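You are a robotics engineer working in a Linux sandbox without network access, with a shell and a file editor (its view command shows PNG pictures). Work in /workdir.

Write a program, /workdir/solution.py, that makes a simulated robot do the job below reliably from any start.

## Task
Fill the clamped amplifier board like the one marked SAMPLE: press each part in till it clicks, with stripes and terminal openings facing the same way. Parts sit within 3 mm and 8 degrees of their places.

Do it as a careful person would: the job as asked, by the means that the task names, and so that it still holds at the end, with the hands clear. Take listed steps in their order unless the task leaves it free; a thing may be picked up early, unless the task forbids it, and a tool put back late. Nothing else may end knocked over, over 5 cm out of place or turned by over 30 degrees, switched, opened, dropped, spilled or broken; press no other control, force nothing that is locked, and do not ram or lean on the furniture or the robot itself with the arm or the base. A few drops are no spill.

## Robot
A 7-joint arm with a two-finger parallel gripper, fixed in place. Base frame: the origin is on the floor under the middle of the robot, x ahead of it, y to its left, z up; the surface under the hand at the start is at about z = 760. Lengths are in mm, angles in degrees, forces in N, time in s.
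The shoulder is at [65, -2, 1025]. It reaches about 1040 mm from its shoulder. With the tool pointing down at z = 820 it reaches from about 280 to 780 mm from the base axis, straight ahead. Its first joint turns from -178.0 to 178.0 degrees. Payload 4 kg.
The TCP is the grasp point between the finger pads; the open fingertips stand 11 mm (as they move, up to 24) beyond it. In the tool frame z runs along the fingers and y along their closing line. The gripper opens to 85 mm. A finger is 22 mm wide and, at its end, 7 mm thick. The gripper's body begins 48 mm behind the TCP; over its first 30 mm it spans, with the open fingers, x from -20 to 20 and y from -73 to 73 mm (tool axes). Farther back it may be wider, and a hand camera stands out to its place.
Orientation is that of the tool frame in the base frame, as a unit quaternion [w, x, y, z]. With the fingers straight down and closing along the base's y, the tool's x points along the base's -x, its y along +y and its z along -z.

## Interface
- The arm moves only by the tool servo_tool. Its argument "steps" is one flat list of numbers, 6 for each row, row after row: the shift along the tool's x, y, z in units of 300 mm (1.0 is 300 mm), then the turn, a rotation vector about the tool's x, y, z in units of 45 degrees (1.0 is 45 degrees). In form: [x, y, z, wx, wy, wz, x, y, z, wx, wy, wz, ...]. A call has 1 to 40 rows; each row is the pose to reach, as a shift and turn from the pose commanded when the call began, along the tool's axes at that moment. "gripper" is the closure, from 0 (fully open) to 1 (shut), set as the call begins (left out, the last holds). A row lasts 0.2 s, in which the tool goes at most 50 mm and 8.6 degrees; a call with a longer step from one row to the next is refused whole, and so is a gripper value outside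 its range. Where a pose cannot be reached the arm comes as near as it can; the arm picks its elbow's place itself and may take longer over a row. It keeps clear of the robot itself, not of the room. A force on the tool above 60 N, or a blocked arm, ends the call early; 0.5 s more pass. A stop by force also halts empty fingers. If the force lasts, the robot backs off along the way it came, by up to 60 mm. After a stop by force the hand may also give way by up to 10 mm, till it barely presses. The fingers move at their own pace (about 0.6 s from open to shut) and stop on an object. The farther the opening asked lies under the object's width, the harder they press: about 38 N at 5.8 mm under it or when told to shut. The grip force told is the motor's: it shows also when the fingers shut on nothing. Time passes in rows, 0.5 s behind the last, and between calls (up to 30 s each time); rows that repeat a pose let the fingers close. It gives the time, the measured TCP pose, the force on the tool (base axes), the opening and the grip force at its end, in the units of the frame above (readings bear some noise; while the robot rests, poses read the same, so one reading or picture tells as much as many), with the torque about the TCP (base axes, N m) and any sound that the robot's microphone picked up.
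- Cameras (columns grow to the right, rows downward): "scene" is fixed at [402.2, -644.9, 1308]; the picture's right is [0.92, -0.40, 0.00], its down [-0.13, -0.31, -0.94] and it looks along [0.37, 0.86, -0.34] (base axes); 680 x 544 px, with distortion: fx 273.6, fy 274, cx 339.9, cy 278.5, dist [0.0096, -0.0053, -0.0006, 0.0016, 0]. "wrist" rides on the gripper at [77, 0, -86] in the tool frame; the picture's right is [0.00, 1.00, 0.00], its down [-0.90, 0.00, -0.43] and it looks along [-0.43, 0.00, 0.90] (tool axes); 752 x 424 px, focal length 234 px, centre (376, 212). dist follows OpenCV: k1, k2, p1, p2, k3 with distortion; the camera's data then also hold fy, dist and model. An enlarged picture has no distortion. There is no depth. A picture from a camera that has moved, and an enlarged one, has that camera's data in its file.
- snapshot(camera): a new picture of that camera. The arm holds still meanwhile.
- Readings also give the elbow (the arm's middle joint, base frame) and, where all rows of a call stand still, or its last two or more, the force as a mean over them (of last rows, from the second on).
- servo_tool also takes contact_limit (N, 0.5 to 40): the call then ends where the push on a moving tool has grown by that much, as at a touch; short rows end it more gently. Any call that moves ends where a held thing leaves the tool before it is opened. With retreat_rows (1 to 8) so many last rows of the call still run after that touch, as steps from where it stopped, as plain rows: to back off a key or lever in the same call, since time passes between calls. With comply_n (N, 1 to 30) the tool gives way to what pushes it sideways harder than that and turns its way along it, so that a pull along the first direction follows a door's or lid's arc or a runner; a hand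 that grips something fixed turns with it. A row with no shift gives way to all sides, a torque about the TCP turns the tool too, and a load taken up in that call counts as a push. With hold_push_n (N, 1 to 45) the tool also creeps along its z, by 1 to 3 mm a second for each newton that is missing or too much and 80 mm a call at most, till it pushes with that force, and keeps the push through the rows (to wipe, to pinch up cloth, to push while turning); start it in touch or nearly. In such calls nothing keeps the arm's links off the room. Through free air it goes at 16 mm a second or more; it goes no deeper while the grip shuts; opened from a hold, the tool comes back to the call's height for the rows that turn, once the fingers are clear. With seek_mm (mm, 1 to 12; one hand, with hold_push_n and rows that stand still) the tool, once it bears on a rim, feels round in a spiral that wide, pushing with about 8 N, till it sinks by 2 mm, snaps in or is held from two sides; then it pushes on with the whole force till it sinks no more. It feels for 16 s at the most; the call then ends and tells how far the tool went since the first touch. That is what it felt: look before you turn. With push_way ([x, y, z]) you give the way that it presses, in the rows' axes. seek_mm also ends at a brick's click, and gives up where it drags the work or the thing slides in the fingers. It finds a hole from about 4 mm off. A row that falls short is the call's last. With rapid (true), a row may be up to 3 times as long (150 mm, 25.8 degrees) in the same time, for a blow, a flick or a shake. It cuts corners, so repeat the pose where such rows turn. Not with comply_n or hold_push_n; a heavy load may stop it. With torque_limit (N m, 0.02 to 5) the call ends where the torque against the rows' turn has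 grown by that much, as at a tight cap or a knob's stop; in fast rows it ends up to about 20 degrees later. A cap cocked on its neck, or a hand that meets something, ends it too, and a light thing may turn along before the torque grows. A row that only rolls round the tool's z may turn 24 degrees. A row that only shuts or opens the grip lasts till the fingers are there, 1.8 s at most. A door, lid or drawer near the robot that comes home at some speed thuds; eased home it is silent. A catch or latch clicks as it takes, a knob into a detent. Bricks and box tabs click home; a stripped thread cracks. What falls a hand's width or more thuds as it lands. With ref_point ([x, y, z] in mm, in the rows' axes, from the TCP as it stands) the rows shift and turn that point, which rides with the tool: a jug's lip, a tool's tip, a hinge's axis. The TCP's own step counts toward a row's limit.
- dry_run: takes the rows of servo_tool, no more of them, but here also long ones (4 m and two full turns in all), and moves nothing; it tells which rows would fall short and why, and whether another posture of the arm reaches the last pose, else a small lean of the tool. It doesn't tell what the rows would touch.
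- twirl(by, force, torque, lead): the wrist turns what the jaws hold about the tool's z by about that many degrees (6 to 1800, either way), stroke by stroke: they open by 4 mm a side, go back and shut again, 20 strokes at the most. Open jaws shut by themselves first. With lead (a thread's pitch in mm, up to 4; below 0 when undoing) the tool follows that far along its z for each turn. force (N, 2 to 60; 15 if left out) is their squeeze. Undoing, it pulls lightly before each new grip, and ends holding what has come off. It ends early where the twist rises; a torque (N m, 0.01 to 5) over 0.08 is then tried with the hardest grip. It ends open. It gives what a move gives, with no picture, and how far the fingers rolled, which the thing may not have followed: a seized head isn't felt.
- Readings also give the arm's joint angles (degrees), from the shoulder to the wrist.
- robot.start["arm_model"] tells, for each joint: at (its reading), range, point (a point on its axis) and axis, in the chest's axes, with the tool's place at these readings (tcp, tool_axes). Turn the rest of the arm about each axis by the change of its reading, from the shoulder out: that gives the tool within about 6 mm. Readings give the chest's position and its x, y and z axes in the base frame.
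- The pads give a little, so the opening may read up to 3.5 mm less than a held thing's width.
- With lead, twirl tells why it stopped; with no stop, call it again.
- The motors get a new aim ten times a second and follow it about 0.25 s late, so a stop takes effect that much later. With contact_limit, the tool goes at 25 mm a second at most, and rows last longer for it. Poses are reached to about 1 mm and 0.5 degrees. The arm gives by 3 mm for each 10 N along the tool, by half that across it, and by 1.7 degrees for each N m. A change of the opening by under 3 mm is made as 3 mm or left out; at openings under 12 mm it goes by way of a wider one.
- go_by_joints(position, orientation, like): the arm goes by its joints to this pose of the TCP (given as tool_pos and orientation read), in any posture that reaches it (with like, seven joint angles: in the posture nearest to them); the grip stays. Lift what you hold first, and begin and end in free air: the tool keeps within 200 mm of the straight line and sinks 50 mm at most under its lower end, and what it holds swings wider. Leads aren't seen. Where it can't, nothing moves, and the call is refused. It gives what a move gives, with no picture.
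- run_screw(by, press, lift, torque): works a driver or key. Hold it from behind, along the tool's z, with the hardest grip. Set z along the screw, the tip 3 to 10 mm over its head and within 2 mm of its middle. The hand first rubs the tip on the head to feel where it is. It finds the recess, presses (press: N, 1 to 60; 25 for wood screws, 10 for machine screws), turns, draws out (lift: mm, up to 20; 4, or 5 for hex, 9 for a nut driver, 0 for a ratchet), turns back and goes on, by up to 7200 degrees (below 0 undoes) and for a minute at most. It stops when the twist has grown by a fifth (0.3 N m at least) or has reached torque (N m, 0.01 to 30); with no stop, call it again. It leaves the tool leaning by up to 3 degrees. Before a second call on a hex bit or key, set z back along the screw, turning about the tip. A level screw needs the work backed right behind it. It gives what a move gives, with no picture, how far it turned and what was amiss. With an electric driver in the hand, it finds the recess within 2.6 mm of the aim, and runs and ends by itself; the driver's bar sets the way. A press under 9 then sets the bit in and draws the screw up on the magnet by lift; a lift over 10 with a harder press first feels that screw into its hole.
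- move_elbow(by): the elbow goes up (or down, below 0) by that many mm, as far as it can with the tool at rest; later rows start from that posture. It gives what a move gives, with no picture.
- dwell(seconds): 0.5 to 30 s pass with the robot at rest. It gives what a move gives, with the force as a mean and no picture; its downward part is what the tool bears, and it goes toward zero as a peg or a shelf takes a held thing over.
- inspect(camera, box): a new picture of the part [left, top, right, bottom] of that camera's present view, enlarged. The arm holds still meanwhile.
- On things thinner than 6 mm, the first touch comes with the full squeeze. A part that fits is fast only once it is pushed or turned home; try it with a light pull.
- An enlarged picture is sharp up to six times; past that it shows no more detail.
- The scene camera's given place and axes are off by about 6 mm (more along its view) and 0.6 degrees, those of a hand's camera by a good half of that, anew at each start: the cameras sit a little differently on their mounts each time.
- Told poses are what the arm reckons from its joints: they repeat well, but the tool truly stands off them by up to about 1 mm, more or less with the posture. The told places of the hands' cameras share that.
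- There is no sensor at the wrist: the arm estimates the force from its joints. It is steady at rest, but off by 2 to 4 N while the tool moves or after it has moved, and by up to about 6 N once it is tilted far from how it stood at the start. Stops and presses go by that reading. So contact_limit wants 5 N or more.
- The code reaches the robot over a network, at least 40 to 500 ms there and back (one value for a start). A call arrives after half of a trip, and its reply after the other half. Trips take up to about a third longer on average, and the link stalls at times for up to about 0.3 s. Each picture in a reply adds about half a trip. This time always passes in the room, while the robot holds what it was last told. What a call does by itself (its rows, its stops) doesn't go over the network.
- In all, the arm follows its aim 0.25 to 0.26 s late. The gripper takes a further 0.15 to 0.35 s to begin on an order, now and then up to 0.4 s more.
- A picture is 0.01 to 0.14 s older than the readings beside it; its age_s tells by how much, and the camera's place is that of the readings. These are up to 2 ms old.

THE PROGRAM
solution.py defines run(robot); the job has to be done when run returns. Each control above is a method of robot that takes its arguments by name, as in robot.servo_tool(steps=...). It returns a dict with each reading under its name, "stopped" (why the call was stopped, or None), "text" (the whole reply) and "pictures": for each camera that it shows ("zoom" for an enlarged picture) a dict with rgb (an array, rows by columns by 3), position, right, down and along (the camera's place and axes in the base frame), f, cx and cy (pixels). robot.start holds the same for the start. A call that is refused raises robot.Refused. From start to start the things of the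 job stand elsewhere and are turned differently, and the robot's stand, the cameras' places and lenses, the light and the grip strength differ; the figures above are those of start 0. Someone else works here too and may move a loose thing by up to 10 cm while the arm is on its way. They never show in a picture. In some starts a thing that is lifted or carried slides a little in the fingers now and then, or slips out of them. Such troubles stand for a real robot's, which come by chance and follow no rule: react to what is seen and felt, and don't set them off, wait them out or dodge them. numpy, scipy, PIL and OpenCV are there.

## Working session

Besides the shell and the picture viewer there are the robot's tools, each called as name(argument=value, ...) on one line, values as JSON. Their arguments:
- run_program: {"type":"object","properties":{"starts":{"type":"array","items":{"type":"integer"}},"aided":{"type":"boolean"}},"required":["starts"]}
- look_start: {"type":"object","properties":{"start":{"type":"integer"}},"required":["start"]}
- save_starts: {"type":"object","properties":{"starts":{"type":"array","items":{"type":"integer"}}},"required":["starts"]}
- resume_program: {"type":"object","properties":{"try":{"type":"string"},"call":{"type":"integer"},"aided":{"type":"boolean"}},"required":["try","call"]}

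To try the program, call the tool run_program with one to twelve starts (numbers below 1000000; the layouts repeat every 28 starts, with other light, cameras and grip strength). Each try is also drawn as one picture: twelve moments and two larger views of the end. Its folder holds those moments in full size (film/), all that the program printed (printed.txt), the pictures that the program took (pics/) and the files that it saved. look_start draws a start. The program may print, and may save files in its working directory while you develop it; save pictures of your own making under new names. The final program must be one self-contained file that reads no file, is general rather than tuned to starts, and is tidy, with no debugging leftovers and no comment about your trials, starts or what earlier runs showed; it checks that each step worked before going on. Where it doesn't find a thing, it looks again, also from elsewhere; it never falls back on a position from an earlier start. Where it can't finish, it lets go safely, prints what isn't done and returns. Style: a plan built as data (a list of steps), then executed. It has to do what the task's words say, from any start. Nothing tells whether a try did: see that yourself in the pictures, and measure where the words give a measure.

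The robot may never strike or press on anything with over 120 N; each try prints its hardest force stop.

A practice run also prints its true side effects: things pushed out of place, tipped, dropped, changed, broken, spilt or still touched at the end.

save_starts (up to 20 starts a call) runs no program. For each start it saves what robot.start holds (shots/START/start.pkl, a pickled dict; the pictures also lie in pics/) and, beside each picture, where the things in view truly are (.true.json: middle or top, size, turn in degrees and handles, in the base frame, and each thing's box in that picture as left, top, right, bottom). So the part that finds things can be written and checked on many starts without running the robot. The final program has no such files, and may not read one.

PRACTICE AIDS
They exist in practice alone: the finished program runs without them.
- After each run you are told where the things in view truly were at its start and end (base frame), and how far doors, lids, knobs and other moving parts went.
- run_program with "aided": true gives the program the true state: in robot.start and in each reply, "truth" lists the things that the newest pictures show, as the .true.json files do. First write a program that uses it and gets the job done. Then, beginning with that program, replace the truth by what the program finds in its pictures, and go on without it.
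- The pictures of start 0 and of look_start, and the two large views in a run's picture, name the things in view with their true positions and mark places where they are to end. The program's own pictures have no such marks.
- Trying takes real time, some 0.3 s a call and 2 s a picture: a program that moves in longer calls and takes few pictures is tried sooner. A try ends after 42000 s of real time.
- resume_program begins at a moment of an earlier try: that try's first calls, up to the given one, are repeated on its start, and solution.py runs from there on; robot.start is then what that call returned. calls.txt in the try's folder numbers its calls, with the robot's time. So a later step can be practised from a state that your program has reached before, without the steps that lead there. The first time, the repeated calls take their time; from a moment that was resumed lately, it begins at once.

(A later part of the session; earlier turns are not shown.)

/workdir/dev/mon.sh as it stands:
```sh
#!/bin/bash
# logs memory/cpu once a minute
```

run_program(starts=[1,5,7,19,20,24,27,10], aided=true)

```text
start 1: the program ran to its end; ended at 3415 s after 1268 calls; force stops 0; side effects: none; picture: runs/026_start1/film.png
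truly, at the start (base frame, mm): red plug fuse middle [809.0, 164.0, 763.0], turned 31.0 degrees; blue plug fuse middle [481.0, 322.0, 768.0], turned 66.0 degrees; yellow film capacitor middle [735.0, 105.0, 765.0], turned -86.0 degrees; yellow film capacitor middle [772.0, 126.0, 765.0], turned -147.0 degrees; grey terminal block middle [573.0, 138.0, 766.0], turned -4.0 degrees; grey terminal block middle [716.0, 46.0, 766.0], turned -71.0 degrees; orange relay middle [594.0, 164.0, 768.0], turned 54.0 degrees; orange relay middle [656.0, 73.0, 768.0], turned 139.0 degrees; copper choke middle [782.0, 287.0, 769.0], turned 42.0 degrees; copper choke middle [623.0, 115.0, 769.0], turned 38.0 degrees; slim green capacitor middle [587.0, 345.0, 766.0], turned 55.0 degrees; slim green capacitor middle [516.0, 204.0, 766.0], turned 163.0 degrees; slim purple capacitor middle [558.0, 312.0, 766.0], turned -21.0 degrees; slim purple capacitor middle [570.0, 184.0, 766.0], turned 117.0 degrees; heat sink middle [835.0, 103.0, 771.0], turned -16.0 degrees; large black capacitor middle [625.0, 393.0, 775.0], turned -21.0 degrees
truly, at the end (base frame, mm): red plug fuse middle [425.0, 501.0, 786.0], turned -45.0 degrees; blue plug fuse middle [481.0, 322.0, 768.0], turned 66.0 degrees; yellow film capacitor middle [551.0, 375.0, 788.0], turned 135.0 degrees; yellow film capacitor middle [533.0, 393.0, 788.0], turned -45.0 degrees; grey terminal block middle [473.0, 393.0, 788.0], turned -45.0 degrees; grey terminal block middle [397.0, 469.0, 788.0], turned -45.0 degrees; orange relay middle [447.0, 418.0, 788.0], turned -45.0 degrees; orange relay middle [422.0, 444.0, 788.0], turned -45.0 degrees; copper choke middle [578.0, 408.0, 789.0], turned 136.0 degrees; copper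 choke middle [556.0, 430.0, 789.0], turned -46.0 degrees; slim green capacitor middle [515.0, 411.0, 790.0], turned -45.0 degrees; slim green capacitor middle [464.0, 462.0, 790.0], turned -45.0 degrees; slim purple capacitor middle [499.0, 428.0, 790.0], turned -45.0 degrees; slim purple capacitor middle [482.0, 445.0, 790.0], turned -45.0 degrees; heat sink middle [835.0, 103.0, 771.0], turned -16.0 degrees; large black capacitor middle [488.0, 498.0, 798.0], turned -45.0 degrees
measure the bench: the board's holes are not to be seen
read the sample: the sample cannot be made out
fit HS1: there is no room to take the heat sink
fit HS1: there is no room to take the heat sink
fit F1: the arm was stopped on its way: it fell short
fit F2: there is no room to take the blue fuse
fit F2: there is no room to take the blue fuse
fit HS1: there is no room to take the heat sink
fit HS1: there is no room to take the heat sink
fit F2: there is no room to take the blue fuse
fit F2: there is no room to take the blue fuse
fit HS1: there is no room to take the heat sink
fit HS1: there is no room to take the heat sink
END fitted 17 real s 4863 {'serv': 2948, 'snap': 3, 'insp': 412, 'move': 46, 'go_b': 5} troubles 14 MB 540 cpu 446

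start 5: the program did not end by itself; ended at 1016 s after 437 calls; force stops 0; side effects: none; picture: runs/026_start5/film.png
truly, at the start (base frame, mm): red plug fuse middle [565.0, 157.0, 763.0], turned -66.0 degrees; blue plug fuse middle [609.0, 108.0, 763.0], turned 72.0 degrees; yellow film capacitor middle [750.0, 113.0, 765.0], turned -116.0 degrees; yellow film capacitor middle [675.0, 249.0, 779.0], turned -134.0 degrees; grey terminal block middle [858.0, 164.0, 766.0], turned -140.0 degrees; grey terminal block middle [632.0, 418.0, 766.0], turned -73.0 degrees; orange relay middle [545.0, 211.0, 768.0], turned -125.0 degrees; orange relay middle [468.0, 238.0, 768.0], turned -22.0 degrees; copper choke middle [666.0, 380.0, 769.0], turned 38.0 degrees; copper choke middle [743.0, 38.0, 769.0], turned -108.0 degrees; slim green capacitor middle [505.0, 270.0, 766.0], turned 21.0 degrees; slim green capacitor middle [685.0, 130.0, 782.0], turned 45.0 degrees; slim purple capacitor middle [693.0, 57.0, 766.0], turned 145.0 degrees; slim purple capacitor middle [713.0, 340.0, 766.0], turned 26.0 degrees; heat sink middle [548.0, 314.0, 776.0], turned -139.0 degrees; large black capacitor middle [474.0, 314.0, 777.0], turned -174.0 degrees
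truly, at the end (base frame, mm): red plug fuse middle [565.0, 157.0, 763.0], turned -66.0 degrees; blue plug fuse middle [609.0, 108.0, 763.0], turned 72.0 degrees; yellow film capacitor middle [750.0, 113.0, 765.0], turned -116.0 degrees; yellow film capacitor middle [675.0, 249.0, 779.0], turned -135.0 degrees; grey terminal block middle [397.0, 469.0, 788.0], turned -45.0 degrees; grey terminal block middle [632.0, 418.0, 766.0], turned -73.0 degrees; orange relay middle [545.0, 211.0, 768.0], turned -125.0 degrees; orange relay middle [422.0, 443.0, 788.0], turned -45.0 degrees; copper choke middle [666.0, 380.0, 769.0], turned 38.0 degrees; copper choke middle [556.0, 430.0, 789.0], turned -45.0 degrees; slim green capacitor middle [641.0, 269.0, 780.0], turned 19.0 degrees; slim green capacitor middle [685.0, 130.0, 782.0], turned 45.0 degrees; slim purple capacitor middle [482.0, 445.0, 790.0], turned -45.0 degrees; slim purple capacitor middle [713.0, 340.0, 766.0], turned 26.0 degrees; heat sink middle [548.0, 314.0, 776.0], turned -139.0 degrees; large black capacitor middle [474.0, 314.0, 777.0], turned -174.0 degrees
fit C3: the arm was stopped on its way: stopped in row 28: the held thing left the tool; the commanded pose is now the measured one

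start 7: the program ran to its end; ended at 3363 s after 1295 calls; force stops 1, the hardest at 60 N; side effects: pcb terminal is still touched; picture: runs/026_start7/film.png
truly, at the start (base frame, mm): red plug fuse middle [366.0, 369.0, 763.0], turned -155.0 degrees; blue plug fuse middle [533.0, 199.0, 763.0], turned -160.0 degrees; yellow film capacitor middle [589.0, 434.0, 765.0], turned 48.0 degrees; yellow film capacitor middle [812.0, 329.0, 765.0], turned 95.0 degrees; grey terminal block middle [491.0, 336.0, 769.0], turned -46.0 degrees; grey terminal block middle [658.0, 119.0, 766.0], turned 20.0 degrees; orange relay middle [631.0, 85.0, 768.0], turned -106.0 degrees; orange relay middle [496.0, 238.0, 768.0], turned 5.0 degrees; copper choke middle [597.0, 132.0, 769.0], turned -23.0 degrees; copper choke middle [557.0, 153.0, 769.0], turned 128.0 degrees; slim green capacitor middle [545.0, 387.0, 768.0], turned -45.0 degrees; slim green capacitor middle [787.0, 231.0, 766.0], turned 85.0 degrees; slim purple capacitor middle [747.0, 65.0, 766.0], turned -157.0 degrees; slim purple capacitor middle [452.0, 259.0, 766.0], turned -110.0 degrees; heat sink middle [811.0, 176.0, 771.0], turned -23.0 degrees; large black capacitor middle [692.0, 382.0, 772.0], turned 31.0 degrees
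truly, at the end (base frame, mm): yellow film capacitor middle [498.0, 429.0, 788.0], turned -45.0 degrees; yellow film capacitor middle [812.0, 329.0, 765.0], turned 95.0 degrees; grey terminal block middle [645.0, 228.0, 788.0], turned -46.0 degrees; grey terminal block middle [361.0, 504.0, 788.0], turned -45.0 degrees; orange relay middle [412.0, 453.0, 788.0], turned -45.0 degrees; orange relay middle [387.0, 479.0, 788.0], turned -45.0 degrees; copper choke middle [543.0, 443.0, 789.0], turned -44.0 degrees; copper choke middle [520.0, 465.0, 789.0], turned -48.0 degrees; slim green capacitor middle [480.0, 446.0, 790.0], turned -45.0 degrees; slim green capacitor middle [429.0, 497.0, 790.0], turned -45.0 degrees; slim purple capacitor middle [446.0, 481.0, 790.0], turned -45.0 degrees; slim purple capacitor middle [438.0, 436.0, 788.0], turned -47.0 degrees; heat sink middle [811.0, 176.0, 771.0], turned -23.0 degrees; large black capacitor middle [452.0, 533.0, 798.0], turned -44.0 degrees; large black capacitor middle [424.0, 562.0, 798.0], turned -45.0 degrees; ribbed silver knob middle [484.0, 381.0, 802.0], turned -61.0 degrees
fit HS1: there is no room to take the heat sink
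fit HS1: there is no room to take the heat sink
fit L2: the arm was stopped on its way: stopped in row 14: the held thing left the tool; the commanded pose is now the measured one
fit C6: the purple capacitor does not find its holes
fit C7: there is no room to take the film capacitor
fit C8: there is no room to take the film capacitor
fit C8: there is no room to take the film capacitor
fit J2: the arm was stopped on its way: it fell short
fit J2: the arm was stopped on its way: it fell short
fit F1: the red fuse is not between the fingers
fit J2: the arm was stopped on its way: it fell short
END fitted 15 real s 4206 {'serv': 3328, 'snap': 1, 'insp': 323, 'move': 24} troubles 14 MB 658 cpu 371

start 19: the program ran to its end; ended at 2696 s after 1008 calls; force stops 0; side effects: none; picture: runs/026_start19/film.png
truly, at the start (base frame, mm): red plug fuse middle [513.0, 173.0, 763.0], turned -106.0 degrees; blue plug fuse middle [379.0, 253.0, 763.0], turned 164.0 degrees; yellow film capacitor middle [607.0, 230.0, 765.0], turned -140.0 degrees; yellow film capacitor middle [666.0, 267.0, 765.0], turned 21.0 degrees; grey terminal block middle [596.0, 383.0, 766.0], turned -35.0 degrees; grey terminal block middle [318.0, 350.0, 766.0], turned 103.0 degrees; orange relay middle [279.0, 402.0, 768.0], turned -33.0 degrees; orange relay middle [563.0, 162.0, 768.0], turned 179.0 degrees; copper choke middle [502.0, 420.0, 780.0], turned -45.0 degrees; copper choke middle [562.0, 415.0, 769.0], turned 174.0 degrees; slim green capacitor middle [440.0, 534.0, 766.0], turned 160.0 degrees; slim green capacitor middle [660.0, 320.0, 766.0], turned 126.0 degrees; slim purple capacitor middle [407.0, 393.0, 781.0], turned 146.0 degrees; slim purple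 capacitor middle [646.0, 282.0, 767.0], turned 121.0 degrees; heat sink middle [634.0, 179.0, 771.0], turned -157.0 degrees; large black capacitor middle [581.0, 340.0, 788.0], turned 140.0 degrees
truly, at the end (base frame, mm): red plug fuse middle [249.0, 607.0, 786.0], turned -45.0 degrees; blue plug fuse middle [269.0, 587.0, 786.0], turned -45.0 degrees; yellow film capacitor middle [356.0, 499.0, 788.0], turned 135.0 degrees; yellow film capacitor middle [375.0, 481.0, 788.0], turned -45.0 degrees; grey terminal block middle [296.0, 499.0, 788.0], turned -45.0 degrees; grey terminal block middle [220.0, 575.0, 788.0], turned -45.0 degrees; orange relay middle [271.0, 524.0, 788.0], turned -45.0 degrees; orange relay middle [245.0, 549.0, 788.0], turned -45.0 degrees; copper choke middle [402.0, 513.0, 789.0], turned 134.0 degrees; copper choke middle [379.0, 536.0, 789.0], turned 137.0 degrees; slim green capacitor middle [339.0, 517.0, 790.0], turned -45.0 degrees; slim green capacitor middle [288.0, 568.0, 790.0], turned -45.0 degrees; slim purple capacitor middle [322.0, 534.0, 790.0], turned -45.0 degrees; slim purple capacitor middle [305.0, 551.0, 790.0], turned -45.0 degrees; heat sink middle [634.0, 179.0, 771.0], turned -157.0 degrees; large black capacitor middle [283.0, 632.0, 798.0], turned -45.0 degrees
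fit HS1: there is no slot for the heat sink
fit HS1: there is no slot for the heat sink
fit HS1: there is no room to take the heat sink
fit HS1: there is no room to take the heat sink
fit HS1: there is no room to take the heat sink
fit HS1: there is no room to take the heat sink
fit HS1: there is no room to take the heat sink
fit HS1: there is no room to take the heat sink
not done, still empty: HS1
END fitted 18 real s 4174 {'serv': 2602, 'snap': 2, 'insp': 358, 'move': 60} troubles 8 MB 599 cpu 377

start 20: the program ran to its end; ended at 2741 s after 1069 calls; force stops 0; side effects: none; picture: runs/026_start20/film.png
truly, at the start (base frame, mm): red plug fuse middle [523.0, 101.0, 763.0], turned -119.0 degrees; blue plug fuse middle [543.0, -178.0, 763.0], turned -96.0 degrees; yellow film capacitor middle [661.0, -211.0, 779.0], turned 116.0 degrees; yellow film capacitor middle [533.0, -139.0, 765.0], turned -97.0 degrees; grey terminal block middle [741.0, 22.0, 766.0], turned 35.0 degrees; grey terminal block middle [674.0, -312.0, 766.0], turned -49.0 degrees; orange relay middle [513.0, -271.0, 768.0], turned 114.0 degrees; orange relay middle [615.0, -149.0, 779.0], turned -166.0 degrees; copper choke middle [519.0, -37.0, 769.0], turned 146.0 degrees; copper choke middle [514.0, -181.0, 769.0], turned 64.0 degrees; slim green capacitor middle [738.0, -185.0, 766.0], turned -33.0 degrees; slim green capacitor middle [733.0, -105.0, 766.0], turned -5.0 degrees; slim purple capacitor middle [513.0, -77.0, 766.0], turned 85.0 degrees; slim purple capacitor middle [628.0, -335.0, 766.0], turned -89.0 degrees; heat sink middle [722.0, -297.0, 771.0], turned -151.0 degrees; large black capacitor middle [748.0, -36.0, 772.0], turned 43.0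 degrees
truly, at the end (base frame, mm): red plug fuse middle [655.0, 203.0, 786.0], turned -90.0 degrees; blue plug fuse middle [655.0, 175.0, 786.0], turned -90.0 degrees; yellow film capacitor middle [655.0, 25.0, 788.0], turned -90.0 degrees; yellow film capacitor middle [655.0, 51.0, 788.0], turned -90.0 degrees; grey terminal block middle [612.0, 93.0, 788.0], turned -90.0 degrees; grey terminal block middle [612.0, 201.0, 788.0], turned -90.0 degrees; orange relay middle [612.0, 165.0, 788.0], turned -90.0 degrees; orange relay middle [612.0, 129.0, 788.0], turned 90.0 degrees; copper choke middle [697.0, 61.0, 789.0], turned -90.0 degrees; copper choke middle [697.0, 29.0, 789.0], turned -91.0 degrees; slim green capacitor middle [655.0, 148.0, 790.0], turned 90.0 degrees; slim green capacitor middle [655.0, 76.0, 790.0], turned -90.0 degrees; slim purple capacitor middle [655.0, 100.0, 790.0], turned -90.0 degrees; slim purple capacitor middle [655.0, 124.0, 790.0], turned -90.0 degrees; heat sink middle [697.0, 108.0, 795.0], turned -90.0 degrees; large black capacitor middle [697.0, 197.0, 798.0], turned -89.0 degrees
fit C4: the green capacitor does not find its holes
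fit F1: the red fuse is no longer where it was
fit C8: the film capacitor sits badly in the fingers
all parts have clicked in
END fitted 19 real s 4159 {'serv': 2947, 'snap': 1, 'insp': 307, 'move': 24} troubles 3 MB 636 cpu 352

start 24: the program ran to its end; ended at 2865 s after 1178 calls; force stops 0; side effects: none; picture: runs/026_start24/film.png
truly, at the start (base frame, mm): red plug fuse middle [706.0, 131.0, 763.0], turned 168.0 degrees; blue plug fuse middle [516.0, 435.0, 766.0], turned 51.0 degrees; yellow film capacitor middle [613.0, 64.0, 765.0], turned -104.0 degrees; yellow film capacitor middle [560.0, 114.0, 765.0], turned 141.0 degrees; grey terminal block middle [458.0, 214.0, 766.0], turned -23.0 degrees; grey terminal block middle [638.0, 129.0, 766.0], turned 53.0 degrees; orange relay middle [376.0, 295.0, 768.0], turned -5.0 degrees; orange relay middle [535.0, 243.0, 780.0], turned -19.0 degrees; copper choke middle [401.0, 339.0, 774.0], turned 52.0 degrees; copper choke middle [736.0, 189.0, 769.0], turned 73.0 degrees; slim green capacitor middle [428.0, 245.0, 766.0], turned -93.0 degrees; slim green capacitor middle [497.0, 390.0, 766.0], turned 24.0 degrees; slim purple capacitor middle [489.0, 172.0, 766.0], turned -38.0 degrees; slim purple capacitor middle [578.0, 405.0, 766.0], turned -44.0 degrees; heat sink middle [461.0, 355.0, 776.0], turned -137.0 degrees; large black capacitor middle [718.0, 262.0, 772.0], turned 46.0 degrees
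truly, at the end (base frame, mm): red plug fuse middle [319.0, 536.0, 786.0], turned 135.0 degrees; blue plug fuse middle [516.0, 435.0, 766.0], turned 51.0 degrees; yellow film capacitor middle [427.0, 429.0, 788.0], turned -45.0 degrees; yellow film capacitor middle [445.0, 410.0, 788.0], turned 135.0 degrees; grey terminal block middle [367.0, 428.0, 788.0], turned -45.0 degrees; grey terminal block middle [290.0, 504.0, 788.0], turned -45.0 degrees; orange relay middle [316.0, 479.0, 788.0], turned -45.0 degrees; orange relay middle [341.0, 453.0, 788.0], turned -45.0 degrees; copper choke middle [472.0, 443.0, 789.0], turned 134.0 degrees; copper choke middle [450.0, 465.0, 789.0], turned -45.0 degrees; slim green capacitor middle [359.0, 497.0, 790.0], turned -45.0 degrees; slim green capacitor middle [409.0, 446.0, 790.0], turned -45.0 degrees; slim purple capacitor middle [375.0, 480.0, 790.0], turned -45.0 degrees; slim purple capacitor middle [392.0, 463.0, 790.0], turned -46.0 degrees; heat sink middle [416.0, 499.0, 795.0], turned 135.0 degrees; large black capacitor middle [353.0, 562.0, 798.0], turned -45.0 degrees
fit C7: the film capacitor is no longer where it was
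fit F2: there is no room to take the blue fuse
fit F2: there is no room to take the blue fuse
fit F2: there is no room to take the blue fuse
fit F2: there is no room to take the blue fuse
fit F2: there is no room to take the blue fuse
fit F2: the arm was stopped on its way: it fell short
fit F2: the blue fuse has something in the fingers' way
fit F2: the arm was stopped on its way: it fell short
not done, still empty: F2
END fitted 18 real s 4469 {'serv': 2690, 'snap': 6, 'insp': 374, 'move': 54, 'go_b': 5} troubles 9 MB 594 cpu 379

start 27: the program ran to its end; ended at 3405 s after 1390 calls; force stops 1, the hardest at 98 N; side effects: none; picture: runs/026_start27/film.png
truly, at the start (base frame, mm): red plug fuse middle [790.0, 212.0, 763.0], turned 94.0 degrees; blue plug fuse middle [538.0, 167.0, 763.0], turned -31.0 degrees; yellow film capacitor middle [586.0, 186.0, 769.0], turned -50.0 degrees; yellow film capacitor middle [706.0, 281.0, 779.0], turned 140.0 degrees; grey terminal block middle [438.0, 265.0, 766.0], turned -52.0 degrees; grey terminal block middle [540.0, 369.0, 766.0], turned -149.0 degrees; orange relay middle [470.0, 328.0, 773.0], turned 141.0 degrees; orange relay middle [566.0, 398.0, 768.0], turned 81.0 degrees; copper choke middle [633.0, 100.0, 769.0], turned -33.0 degrees; copper choke middle [693.0, 54.0, 769.0], turned 155.0 degrees; slim green capacitor middle [781.0, 267.0, 766.0], turned -5.0 degrees; slim green capacitor middle [731.0, 189.0, 766.0], turned -74.0 degrees; slim purple capacitor middle [405.0, 339.0, 766.0], turned -159.0 degrees; slim purple capacitor middle [705.0, 148.0, 766.0], turned 71.0 degrees; heat sink middle [777.0, 137.0, 771.0], turned -135.0 degrees; large black capacitor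 middle [584.0, 284.0, 788.0], turned 31.0 degrees
truly, at the end (base frame, mm): red plug fuse middle [390.0, 536.0, 786.0], turned -45.0 degrees; blue plug fuse middle [538.0, 167.0, 763.0], turned -31.0 degrees; yellow film capacitor middle [498.0, 429.0, 788.0], turned 135.0 degrees; yellow film capacitor middle [516.0, 410.0, 788.0], turned 135.0 degrees; grey terminal block middle [361.0, 504.0, 788.0], turned -45.0 degrees; grey terminal block middle [438.0, 428.0, 788.0], turned -45.0 degrees; orange relay middle [387.0, 479.0, 788.0], turned 135.0 degrees; orange relay middle [412.0, 453.0, 788.0], turned -45.0 degrees; copper choke middle [543.0, 443.0, 789.0], turned -46.0 degrees; copper choke middle [520.0, 465.0, 789.0], turned -45.0 degrees; slim green capacitor middle [429.0, 497.0, 790.0], turned -41.0 degrees; slim green capacitor middle [480.0, 446.0, 790.0], turned -45.0 degrees; slim purple capacitor middle [451.0, 472.0, 788.0], turned -5.0 degrees; slim purple capacitor middle [463.0, 463.0, 790.0], turned -45.0 degrees; heat sink middle [777.0, 137.0, 771.0], turned -135.0 degrees; large black capacitor middle [453.0, 533.0, 798.0], turned -47.0 degrees
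fit HS1: there is no slot for the heat sink
fit HS1: there is no slot for the heat sink
fit J1: the arm was stopped on its way: stopped in row 7: the held thing left the tool; the commanded pose is now the measured one
fit F2: there is no room to take the blue fuse
fit F2: there is no room to take the blue fuse
fit C8: the film capacitor is stuck in the foam
fit HS1: there is no room to take the heat sink
fit HS1: there is no room to take the heat sink
fit F2: there is no room to take the blue fuse
fit F2: there is no room to take the blue fuse
fit HS1: there is no room to take the heat sink
fit HS1: there is no room to take the heat sink
fit F2: there is no room to take the blue fuse
END fitted 16 real s 5161 {'serv': 3232, 'snap': 2, 'insp': 460, 'move': 41} troubles 14 MB 624 cpu 461

start 10: the program ran to its end; ended at 3357 s after 1363 calls; force stops 0; side effects: none; picture: runs/026_start10/film.png
truly, at the start (base frame, mm): red plug fuse middle [606.0, 55.0, 763.0], turned 177.0 degrees; blue plug fuse middle [552.0, 103.0, 763.0], turned 150.0 degrees; yellow film capacitor middle [525.0, 428.0, 765.0], turned 65.0 degrees; yellow film capacitor middle [422.0, 238.0, 765.0], turned 172.0 degrees; grey terminal block middle [541.0, 319.0, 778.0], turned -45.0 degrees; grey terminal block middle [469.0, 368.0, 766.0], turned 118.0 degrees; orange relay middle [762.0, 196.0, 768.0], turned 113.0 degrees; orange relay middle [436.0, 336.0, 768.0], turned 95.0 degrees; copper choke middle [624.0, 354.0, 769.0], turned -55.0 degrees; copper choke middle [514.0, 145.0, 769.0], turned 86.0 degrees; slim green capacitor middle [367.0, 375.0, 771.0], turned 137.0 degrees; slim green capacitor middle [640.0, 224.0, 781.0], turned -126.0 degrees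; slim purple capacitor middle [666.0, 179.0, 766.0], turned 4.0 degrees; slim purple capacitor middle [712.0, 229.0, 766.0], turned -126.0 degrees; heat sink middle [669.0, 80.0, 771.0], turned -4.0 degrees; large black capacitor middle [360.0, 298.0, 772.0], turned 160.0 degrees
truly, at the end (base frame, mm): red plug fuse middle [319.0, 536.0, 786.0], turned -45.0 degrees; blue plug fuse middle [339.0, 516.0, 786.0], turned -45.0 degrees; yellow film capacitor middle [445.0, 410.0, 788.0], turned -45.0 degrees; yellow film capacitor middle [427.0, 429.0, 788.0], turned 135.0 degrees; grey terminal block middle [367.0, 428.0, 788.0], turned -45.0 degrees; grey terminal block middle [290.0, 504.0, 788.0], turned -45.0 degrees; orange relay middle [316.0, 479.0, 788.0], turned -45.0 degrees; orange relay middle [341.0, 453.0, 788.0], turned 135.0 degrees; copper choke middle [472.0, 443.0, 789.0], turned -43.0 degrees; copper choke middle [450.0, 465.0, 789.0], turned 135.0 degrees; slim green capacitor middle [409.0, 446.0, 790.0], turned -45.0 degrees; slim green capacitor middle [358.0, 497.0, 790.0], turned -47.0 degrees; slim purple capacitor middle [392.0, 463.0, 790.0], turned -46.0 degrees; slim purple capacitor middle [375.0, 480.0, 790.0], turned -45.0 degrees; heat sink middle [416.0, 499.0, 795.0], turned 135.0 degrees; large black capacitor middle [382.0, 533.0, 798.0], turned -45.0 degrees
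fit HS1: the arm was stopped on its way: stopped in row 23: the held thing left the tool; the commanded pose is now the measured one
fit BASS: the knob is no longer where it was
fit BASS: the arm was stopped on its way: stopped in row 20: the held thing left the tool; the commanded pose is now the measured one
fit C6: the arm was stopped on its way: stopped in row 27: the held thing left the tool; the commanded pose is now the measured one
all parts have clicked in
END fitted 19 real s 4724 {'serv': 3088, 'snap': 2, 'insp': 380, 'move': 87} troubles 5 MB 653 cpu 435
```

```bash
cd /workdir
pkill -f mon.sh; ls nohup.out /tmp/mon.txt 2>/dev/null; tail -3 /tmp/mon.txt; dmesg 2>/dev/null | tail -3; cat /sys/fs/cgroup/memory.max /sys/fs/cgroup/memory.events 2>/dev/null; ls runs/026_start5; tail -8 runs/026_start5/log.txt | cut -c1-170; tail -4 runs/026_start5/calls.txt; cat runs/026_start5/printed.txt | tail
```

```text
/tmp/mon.txt
bash: line 257: setsid: command not found
calls.txt
clutter116.npz
clutter68.npz
film
film.png
log.txt
pics
printed.txt
solution.py
[389 919s] study green capacitor at [ 23.4 -38.    6.1] tilt 90 score 0.63 moved 2.2 17 ERR [ 0.4 -0.7  1.5] yaw -0 tilt 90
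[389 919s] PLAN stand green capacitor lean 55 w 13.0 open 21.0 merit 0.32
[391 928s]   hover match 0.80 shift [-0.5  0.3 -0. ] J [-37.  70. -56.  96. -11.  16.  92.]
[392 932s]   lower left -0.2  Fz 0.5 
[393 933s]   took 12.9 F [1.3, 0.5, 0.6]
[395 940s] STOP servo_tool stopped in row 28: the held thing left the tool; the commanded pose is now the measured one ['the held thing left the tool; the commanded pose 
[395 940s] TROUBLE the arm was stopped on its way: stopped in row 28: the held thing left the tool; the commanded pose is now the measured one J [  9.  68.   1.  43. -34.
[404 958s] study NOT FOUND green capacitor at [ 22.8 -38.2   6.1] tilt 90 score 1.00 
434 999.1 s inspect
435 1012.1 s servo_tool
436 1012.2 s inspect
437 1015.9 s servo_tool
fit C3: the arm was stopped on its way: stopped in row 28: the held thing left the tool; the commanded pose is now the measured one
```

```bash
cd /workdir && ls && wc -l src/* dev/*
```

```text
dev
pics
runs
shots
solution.py
src
start0
   283 src/p1_base.py
   192 src/p2_camera.py
   295 src/p3_shapes.py
    57 src/p3b_hand.py
   140 src/p4_fit.py
   215 src/p5_bench.py
   180 src/p5b_setup.py
   156 src/p6_eyes.py
   243 src/p7_plan.py
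   471 src/p8_job.py
    60 dev/ba.py
     2 dev/build.sh
    37 dev/calib0.py
    23 dev/ds.py
    16 dev/dv.py
    21 dev/e1.py
    26 dev/e2.py
     4 dev/ed.py
    21 dev/ex1.py
    15 dev/ex2.py
    68 dev/ex3.py
    76 dev/ex4.py
    13 dev/ex5.py
    19 dev/grip_meas.py
    24 dev/ld.py
    27 dev/lib0.py
     9 dev/load.py
     3 dev/log.sh
     2 dev/mk.sh
     3 dev/mon.sh
    11 dev/mont.py
    35 dev/off.py
    26 dev/ph1.py
    15 dev/ph2.py
    27 dev/ph3.py
    27 dev/ph4.py
    32 dev/ph5.py
    36 dev/ph_common.py
     9 dev/raw.py
    16 dev/res.py
    16 dev/resume.sh
    20 dev/rp.py
    11 dev/shots.py
    12 dev/stands.py
     9 dev/t1.py
    16 dev/t2.py
    24 dev/t3.py
    48 dev/t4.py
    64 dev/t5.py
    30 dev/t6.py
    24 dev/t7.py
    14 dev/t8.py
    12 dev/t9.py
     3 dev/tr.sh
   118 dev/trace.py
  3356 total
```

```bash
cd /workdir && cat src/p7_plan.py
```

```text
# ---------------------------------------------------------------- planning moves

CLEARANCES = [(4.0, 6), (3.0, 3), (2.0, 2), (1.5, 1), (1.5, 0)]  # play of each jaw, berth round other things
SKIM, HEADROOM = 0.8, 5.0  # least gap under the fingers, and under the rest of the hand
TURNING = (45, 50, 55, 60, 64)


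class Move:
    """One way to shift a part: 'insert', 'stand' or 'lay' it, so that its direction `up` points up.

    The fingers lean by one of `leans` when they take it and may reach `overhang` mm below its new underside.
    `targets` asks a planner for the poses in which it may end; grips of less merit than `least` are not used.
    A part that has to be levered out has a `seam`, along which the jaws best close.
    """

    def __init__(self, name, up, leans, overhang, targets, least=-np.inf, seam=None):
        self.name, self.up, self.leans, self.overhang = name, up, leans, overhang
        self.targets, self.least, self.seam = targets, least, seam


class Grip:
    """A way to take a part: the tool's pose, the opening before, the width held, and how good that is."""

    def __init__(self, tool, opening, width, merit):
        self.tool, self.opening, self.width, self.merit = tool, opening, width, merit
        side = tool.R[:, 1]
        self.up = unit(Z - side * side[2])


def release_gap(kind, target, tool, width):
    """How far above its target a part has to be let go for the fingers to stay off the ground."""
    lowest = tool.p[2] + undersides(tool.R, width)[0][:, 2].min()
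    return max((target @ kind.body)[:, 2].min() + SKIM - lowest, 0)


def closing_ways(part, move):
    """Nearly level directions for the jaws, each with a penalty."""
    R, level = part.pose.R, circle(1, 24)[:12]
    if not part.kind.round:
        own = list(R.T)
    elif abs(R[2, 2]) < 0.9:
        own = [R[:, 2], unit(np.cross(R[:, 2], Z))]
    else:
        own = list(level @ R.T)
    if move.seam is not None:
        return [(way, 0.6 * (1 - abs(way @ move.seam))) for way in own if abs(way[2]) < 0.35]
    ways = [(way, 0.25 * abs(way @ R[:, 2]) + 0.4 * abs(way @ R[:, 0]) * (move.name == "insert" and part.kind.pin > 0))
            for way in own if abs(way[2]) < 0.35 and abs(way @ R @ move.up) < 0.1]
    if move.name == "lay" and (R @ move.up)[2] > 0.7:
        askew = [(way, np.degrees(np.arccos(min(np.abs(np.dot(own, way)).max(), 1)))) for way in level]
        ways += [(way, 0.3 + 0.005 * off) for way, off in askew if off > 6]
    return ways


def grips(part, move, relief, play, handicap):
    """The best grip for each direction of the jaws and each lean."""
    points, up = part.pose @ part.kind.points, part.pose.R @ move.up
    underside, found = (part.pose @ part.kind.body @ up).min(), []
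    slides, lifts = np.arange(-22, 22.1, 2 if move.name == "lay" else 0.5), np.array([0, 1, 2, 3, 4, 6, 9, 13, 18])
    for way, penalty in closing_ways(part, move):
        along = points @ way
        width = np.ptp(along)
        opening = max(width + 2 * play, 12.5)
        middle = part.centre + way * (along.min() + width / 2 - part.centre @ way)
        faces = [face[::len(face) // 90 + 1]
                 for face in (points[along < along.min() + 0.2], points[along > along.max() - 0.2])]
        for side, lean in product((way, -way), move.leans):
            down = unit(side * side[2] - Z)
            R = np.column_stack([np.cross(side, down), side, down]) @ about(Y, lean)
            if R[:, 2] @ up > -0.42:
                continue
            tip = tip_reach(width)
            spots = middle - tip * R[:, 2] + slides[:, None] * unit(np.cross(side, Z))
            fingers, palm = (np.vstack(pair) for pair in zip(undersides(R, opening), undersides(R, width)))
            rise = np.max([(relief.at(spots[:, None] + hand) + gap - spots[:, 2:] - hand[:, 2]).max(1)
                           for hand, gap in ((fingers, SKIM), (palm, HEADROOM))], 0)
            spots = (spots[:, None] + np.add.outer(rise, lifts)[..., None] * -down).reshape(-1, 3)
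            bites = [np.minimum(tip - (face @ R[:, 2] - spots @ R[:, 2:]), FINGER - np.abs(face @ R[:, 0] - spots @ R[:, :1]))
                     for face in faces]
            share = np.min([ramp(bite, 0, 3).mean(1) * (bite.max(1) > 1.8) for bite in bites], 0)
            overhang = underside - spots @ up - min((rows[:, :3] @ (up @ R)).min() for rows in hand_surfaces(round(width)))
            intrusion = tip + spots @ R[:, 2] - (points @ R[:, 2]).min()
            merit = np.sqrt(share) - 0.04 * np.maximum(overhang + SKIM, 0) - 0.003 * np.abs(slides).repeat(len(lifts))
            merit[(share < 0.08) | (overhang > move.overhang) | (intrusion > PAD + 1)] = -np.inf
            best = merit.argmax()
            if merit[best] > -np.inf:
                slant = abs(lean) + angle(R[:, 2], -up)
                found.append(Grip(Pose(spots[best], R), opening, width, merit[best] - penalty - handicap - 0.003 * slant))
    return found


class Planner:
    """Chooses how a part is taken and where it is put next, on the way to its seat."""

    def __init__(self, kinematics, bench, relief, slots, shunned, seat):
        self.kinematics, self.bench, self.slots, self.shunned, self.seat = kinematics, bench, slots, shunned, seat
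        self.reliefs = {berth: relief.grown(berth) for _, berth in CLEARANCES}
        self.verdicts = {}

    def reachable(self, tool):
        return self.kinematics.margin(tool, tool.at_height(max(self.bench.table + TRAVEL, tool.p[2] + 30))) > 4

    def free_round(self, points, radius, berth):
        """Whether the foam is bare on a circle round each point."""
        return self.reliefs[berth].at(points[..., None, :] + circle(radius, 24)).max(-1) < points[..., 2] + 1

    @cached_property
    def free_spots(self):
        """Some points on the foam, well apart; best are those with room round them and no slot near."""
        foam, chosen = self.bench.foam, []
        spots = foam @ np.array([[x, y, 0] for x in range(-84, 85, 12) for y in range(-60, 49, 4)])
        room = sum(self.free_round(spots, radius, 6) for radius in range(0, 50, 10))
        gap = np.min([np.linalg.norm(spots - middle, axis=1) for middle, _ in self.slots] or [22], 0).clip(0, 22)
        for spot in spots[np.argsort(0.04 * np.linalg.norm(spots - foam.p, axis=1) - 10 * room - gap)]:
            if len(chosen) < 8 and all(np.linalg.norm(spot - other) > 30 for other in chosen):
                chosen.append(spot)
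        return chosen

    def standing(self, kind, leave=None, roomy=False):
        """Poses in which the part can stand on the foam, with its pins in a slot other than the one it is to leave."""
        foam = self.bench.foam
        if not kind.pin:
            return [Pose(spot, about(Z, yaw)) for spot in self.free_spots[:4] for yaw in range(0, 360, 30)]
        slots = [(length - kind.spacing - kind.pin_width, middle) for middle, length in self.slots
                 if (leave is None or np.linalg.norm((middle - leave)[:2]) > 10)
                 and (not roomy or all(self.free_round(middle, radius, 2) for radius in (14, 21, 28)))]
        slots.sort(key=lambda slot: 0.01 * np.linalg.norm(slot[1] - foam.p) - min(slot[0], 4))
        return [Pose(middle, foam.R @ about(Z, turn)) for play, middle in slots for turn in (0, 180)
                if play > (0.5 if kind in FUSES else 1)]

    def lying(self, part, up):
        """Poses in which the part lies on the foam with that direction up, best with its pins away from the robot."""
        kind, R = part.kind, rot(shortest_turn(up, Z))
        for spot, turn in product(self.free_spots, (25, -25, 50, -50, 0, 80, -80, 110, -110, 150, -150)):
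            turned = about(Z, heading(spot) + turn - heading(-R[:, 2])) @ R
            yield Pose(self.bench.drop(kind, turned[None], spot[None])[0], turned)

    def moves(self, part):
        """What can be done with the part as it is, best first."""
        kind, bench = part.kind, self.bench
        up = bench.settled(kind, part.pose).R[2]
        stand = partial(Planner.standing, kind=kind, leave=part.centre if part.upright else None, roomy=part.blind)
        if part.upright:
            seam, overhang = (bench.foam.R[:, 1], -0.5) if bench.may_hold(part) else (None, -3)
            if part.blind:
                return [Move("stand", Z, (0,), overhang, stand, seam=seam)]
            turns = (0,) if kind.keyed else range(0, 360, 180 if kind.pin else 30)
            seats = [bench.board @ self.seat @ Pose(R=about(Z, turn)) for turn in turns]
            return [Move("insert", Z, (0,) if kind.pin else (0, 15, -15), overhang, lambda _: seats, 0.3, seam),
                    Move("stand", Z, (0, 15, -15, 30, 45), overhang if kind.pin else -0.5, stand, seam=seam)]
        fetch = Move("lay", up, (0, 15, -15, 30, -30, 45, 60), -0.3, partial(Planner.lying, part=part, up=up))
        if up[2] < -0.9:
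            return [Move("lay", side, (-45, -35, -28, 45, 55), 0.5, partial(Planner.lying, part=part, up=side), -0.1)
                    for side in (circle(1, 8) if kind.round else (Y, -Y))] + [fetch]
        turn = Move("stand", Z, TURNING, 1.7 if kind.pin else 0.3, stand, -0.3 if part.origin else 0.2)
        return [turn, fetch] if (part.pose.R @ up)[2] > 0.99 else [fetch]

    def has_room(self, tool, opening, berth):
        fingers, palm = (points + tool.p for points in undersides(tool.R, opening))
        relief = self.reliefs[berth]
        return (fingers[:, 2] - relief.at(fingers)).min() > 0 and (palm[:, 2] - relief.at(palm)).min() > HEADROOM - 1

    def fits(self, kind, move, width, hold, target):
        """Whether the hand and the part have room at the target, and the arm gets there."""
        tool, body, on_board = target @ hold.inv(), target @ kind.body, move.name == "insert"
        gap = release_gap(kind, target, tool, width)
        return (gap <= max(move.overhang + 1.5, 0.6) and self.has_room(tool.shifted(gap * Z), width + 8, 2 if on_board else 3)
                and (body[:, 2] - self.reliefs[0 if on_board else 3].at(body)).min() > -1 and self.reachable(tool))

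    def levers(self, part, tool, width, least):
        """Ways of tilting the hand over a finger's outer edge, so that it holds the foam down as the pins come out."""
        level, ways = self.bench.foam.p[2], []
        for side in unit(np.outer((1, -1), tool.R[:, 1] * [1, 1, 0])):
            pivot, way = np.r_[(part.centre + side * (width / 2 + 3))[:2], level], []
            for tilt in range(2, 46, 2):
                tilted = Pose(pivot, about(np.cross(Z, side), tilt)) @ Pose(-pivot) @ tool
                tilted = tilted.at_height(level + 0.1 - undersides(tilted.R, width)[0][:, 2].min())
                if not self.has_room(tilted, width, 1) or self.kinematics.margin(tilted, tilted.shifted(10 * Z)) < 4:
                    break
                way.append(tilted.shifted(-min(0.4 * tilt, 4) * Z))
            ways.append((len(way) + 0.02 * (self.bench.foam.p - pivot) @ side, way))
        return [way for _, way in sorted(ways, key=lambda pair: -pair[0]) if 2 * len(way) >= least]

    def leads_on(self, kind, pose, origin):
        """Whether a part that is laid down like that can be stood up, or one that is stood like that be inserted."""
        if origin == "insert" or (abs(pose.R[2, 2]) > 0.5 if origin == "lay" else not kind.pin):
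            return True
        key = pose.p.tobytes() + pose.R.tobytes()
        if key not in self.verdicts:
            part = Part(kind, pose, origin=origin)
            self.verdicts[key] = self.attempt(part, self.moves(part)[0], CLEARANCES[:1 if origin == "lay" else 3])
        return self.verdicts[key]

    def target(self, kind, move, width, hold):
        """Where a part that is held like that can go."""
        for target in move.targets(self):
            if self.leads_on(kind, target, move.name) and self.fits(kind, move, width, hold, target):
                return target
        return None

    def usable(self, grip):
        """Whether the arm gets to a grip, and no grip like it has failed before."""
        return self.reachable(grip.tool) and not any(
            angle_between(grip.tool, tool) < 12 and np.linalg.norm(grip.tool.p - tool.p) < 12 for tool in self.shunned)

    def attempt(self, part, move, clearances):
        found = [grip for rank, (play, berth) in enumerate(clearances)
                 for grip in grips(part, move, self.reliefs[berth], play, 0.1 * rank) if grip.merit > move.least]
        found.sort(key=lambda grip: -grip.merit)
        for tilt in (0,) if move.seam is None else (42, 32):
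            for grip in islice(filter(self.usable, found), 60):
                if not tilt or self.levers(part, grip.tool, grip.width, tilt):
                    target = self.target(part.kind, move, grip.width, grip.tool.inv() @ part.pose)
                    if target:
                        return move, grip, target
        return None

    def plan(self, part):
        """The next move for the part, with its grip and its target."""
        if not part.upright and not self.standing(part.kind):
            raise Trouble(f"there is no slot for the {part.kind.name}")
        for move in self.moves(part):
            found = self.attempt(part, move, CLEARANCES)
            if found:
                return found
        raise Trouble(f"there is no room to take the {part.kind.name}")

    def parking(self, part, width, hold):
        """The move and the target for getting rid of a held part."""
        stand = Move("stand", Z, (), 1.0, partial(Planner.standing, kind=part.kind))
        target = part.upright and part.kind.pin and self.target(part.kind, stand, width, hold)
        return (stand, target) if target else (Move("lay", Z, (), 0, None), part.pose)

    def pressing(self, part):
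        """A pose of the shut fingers on top of a part."""
        top = part.pose @ ((part.kind.height + tip_reach(0)) * Z)
        for yaw in (0, 180, 90, -90, 45, -45, 135, -135):
            tool = Pose(top, tool_axes(heading(part.pose.R[:, 0]) + yaw))
            if self.has_room(tool.shifted(-3 * Z), 0, 2) and self.reachable(tool):
                return tool
        raise Trouble(f"there is no room to press the {part.kind.name}")
```

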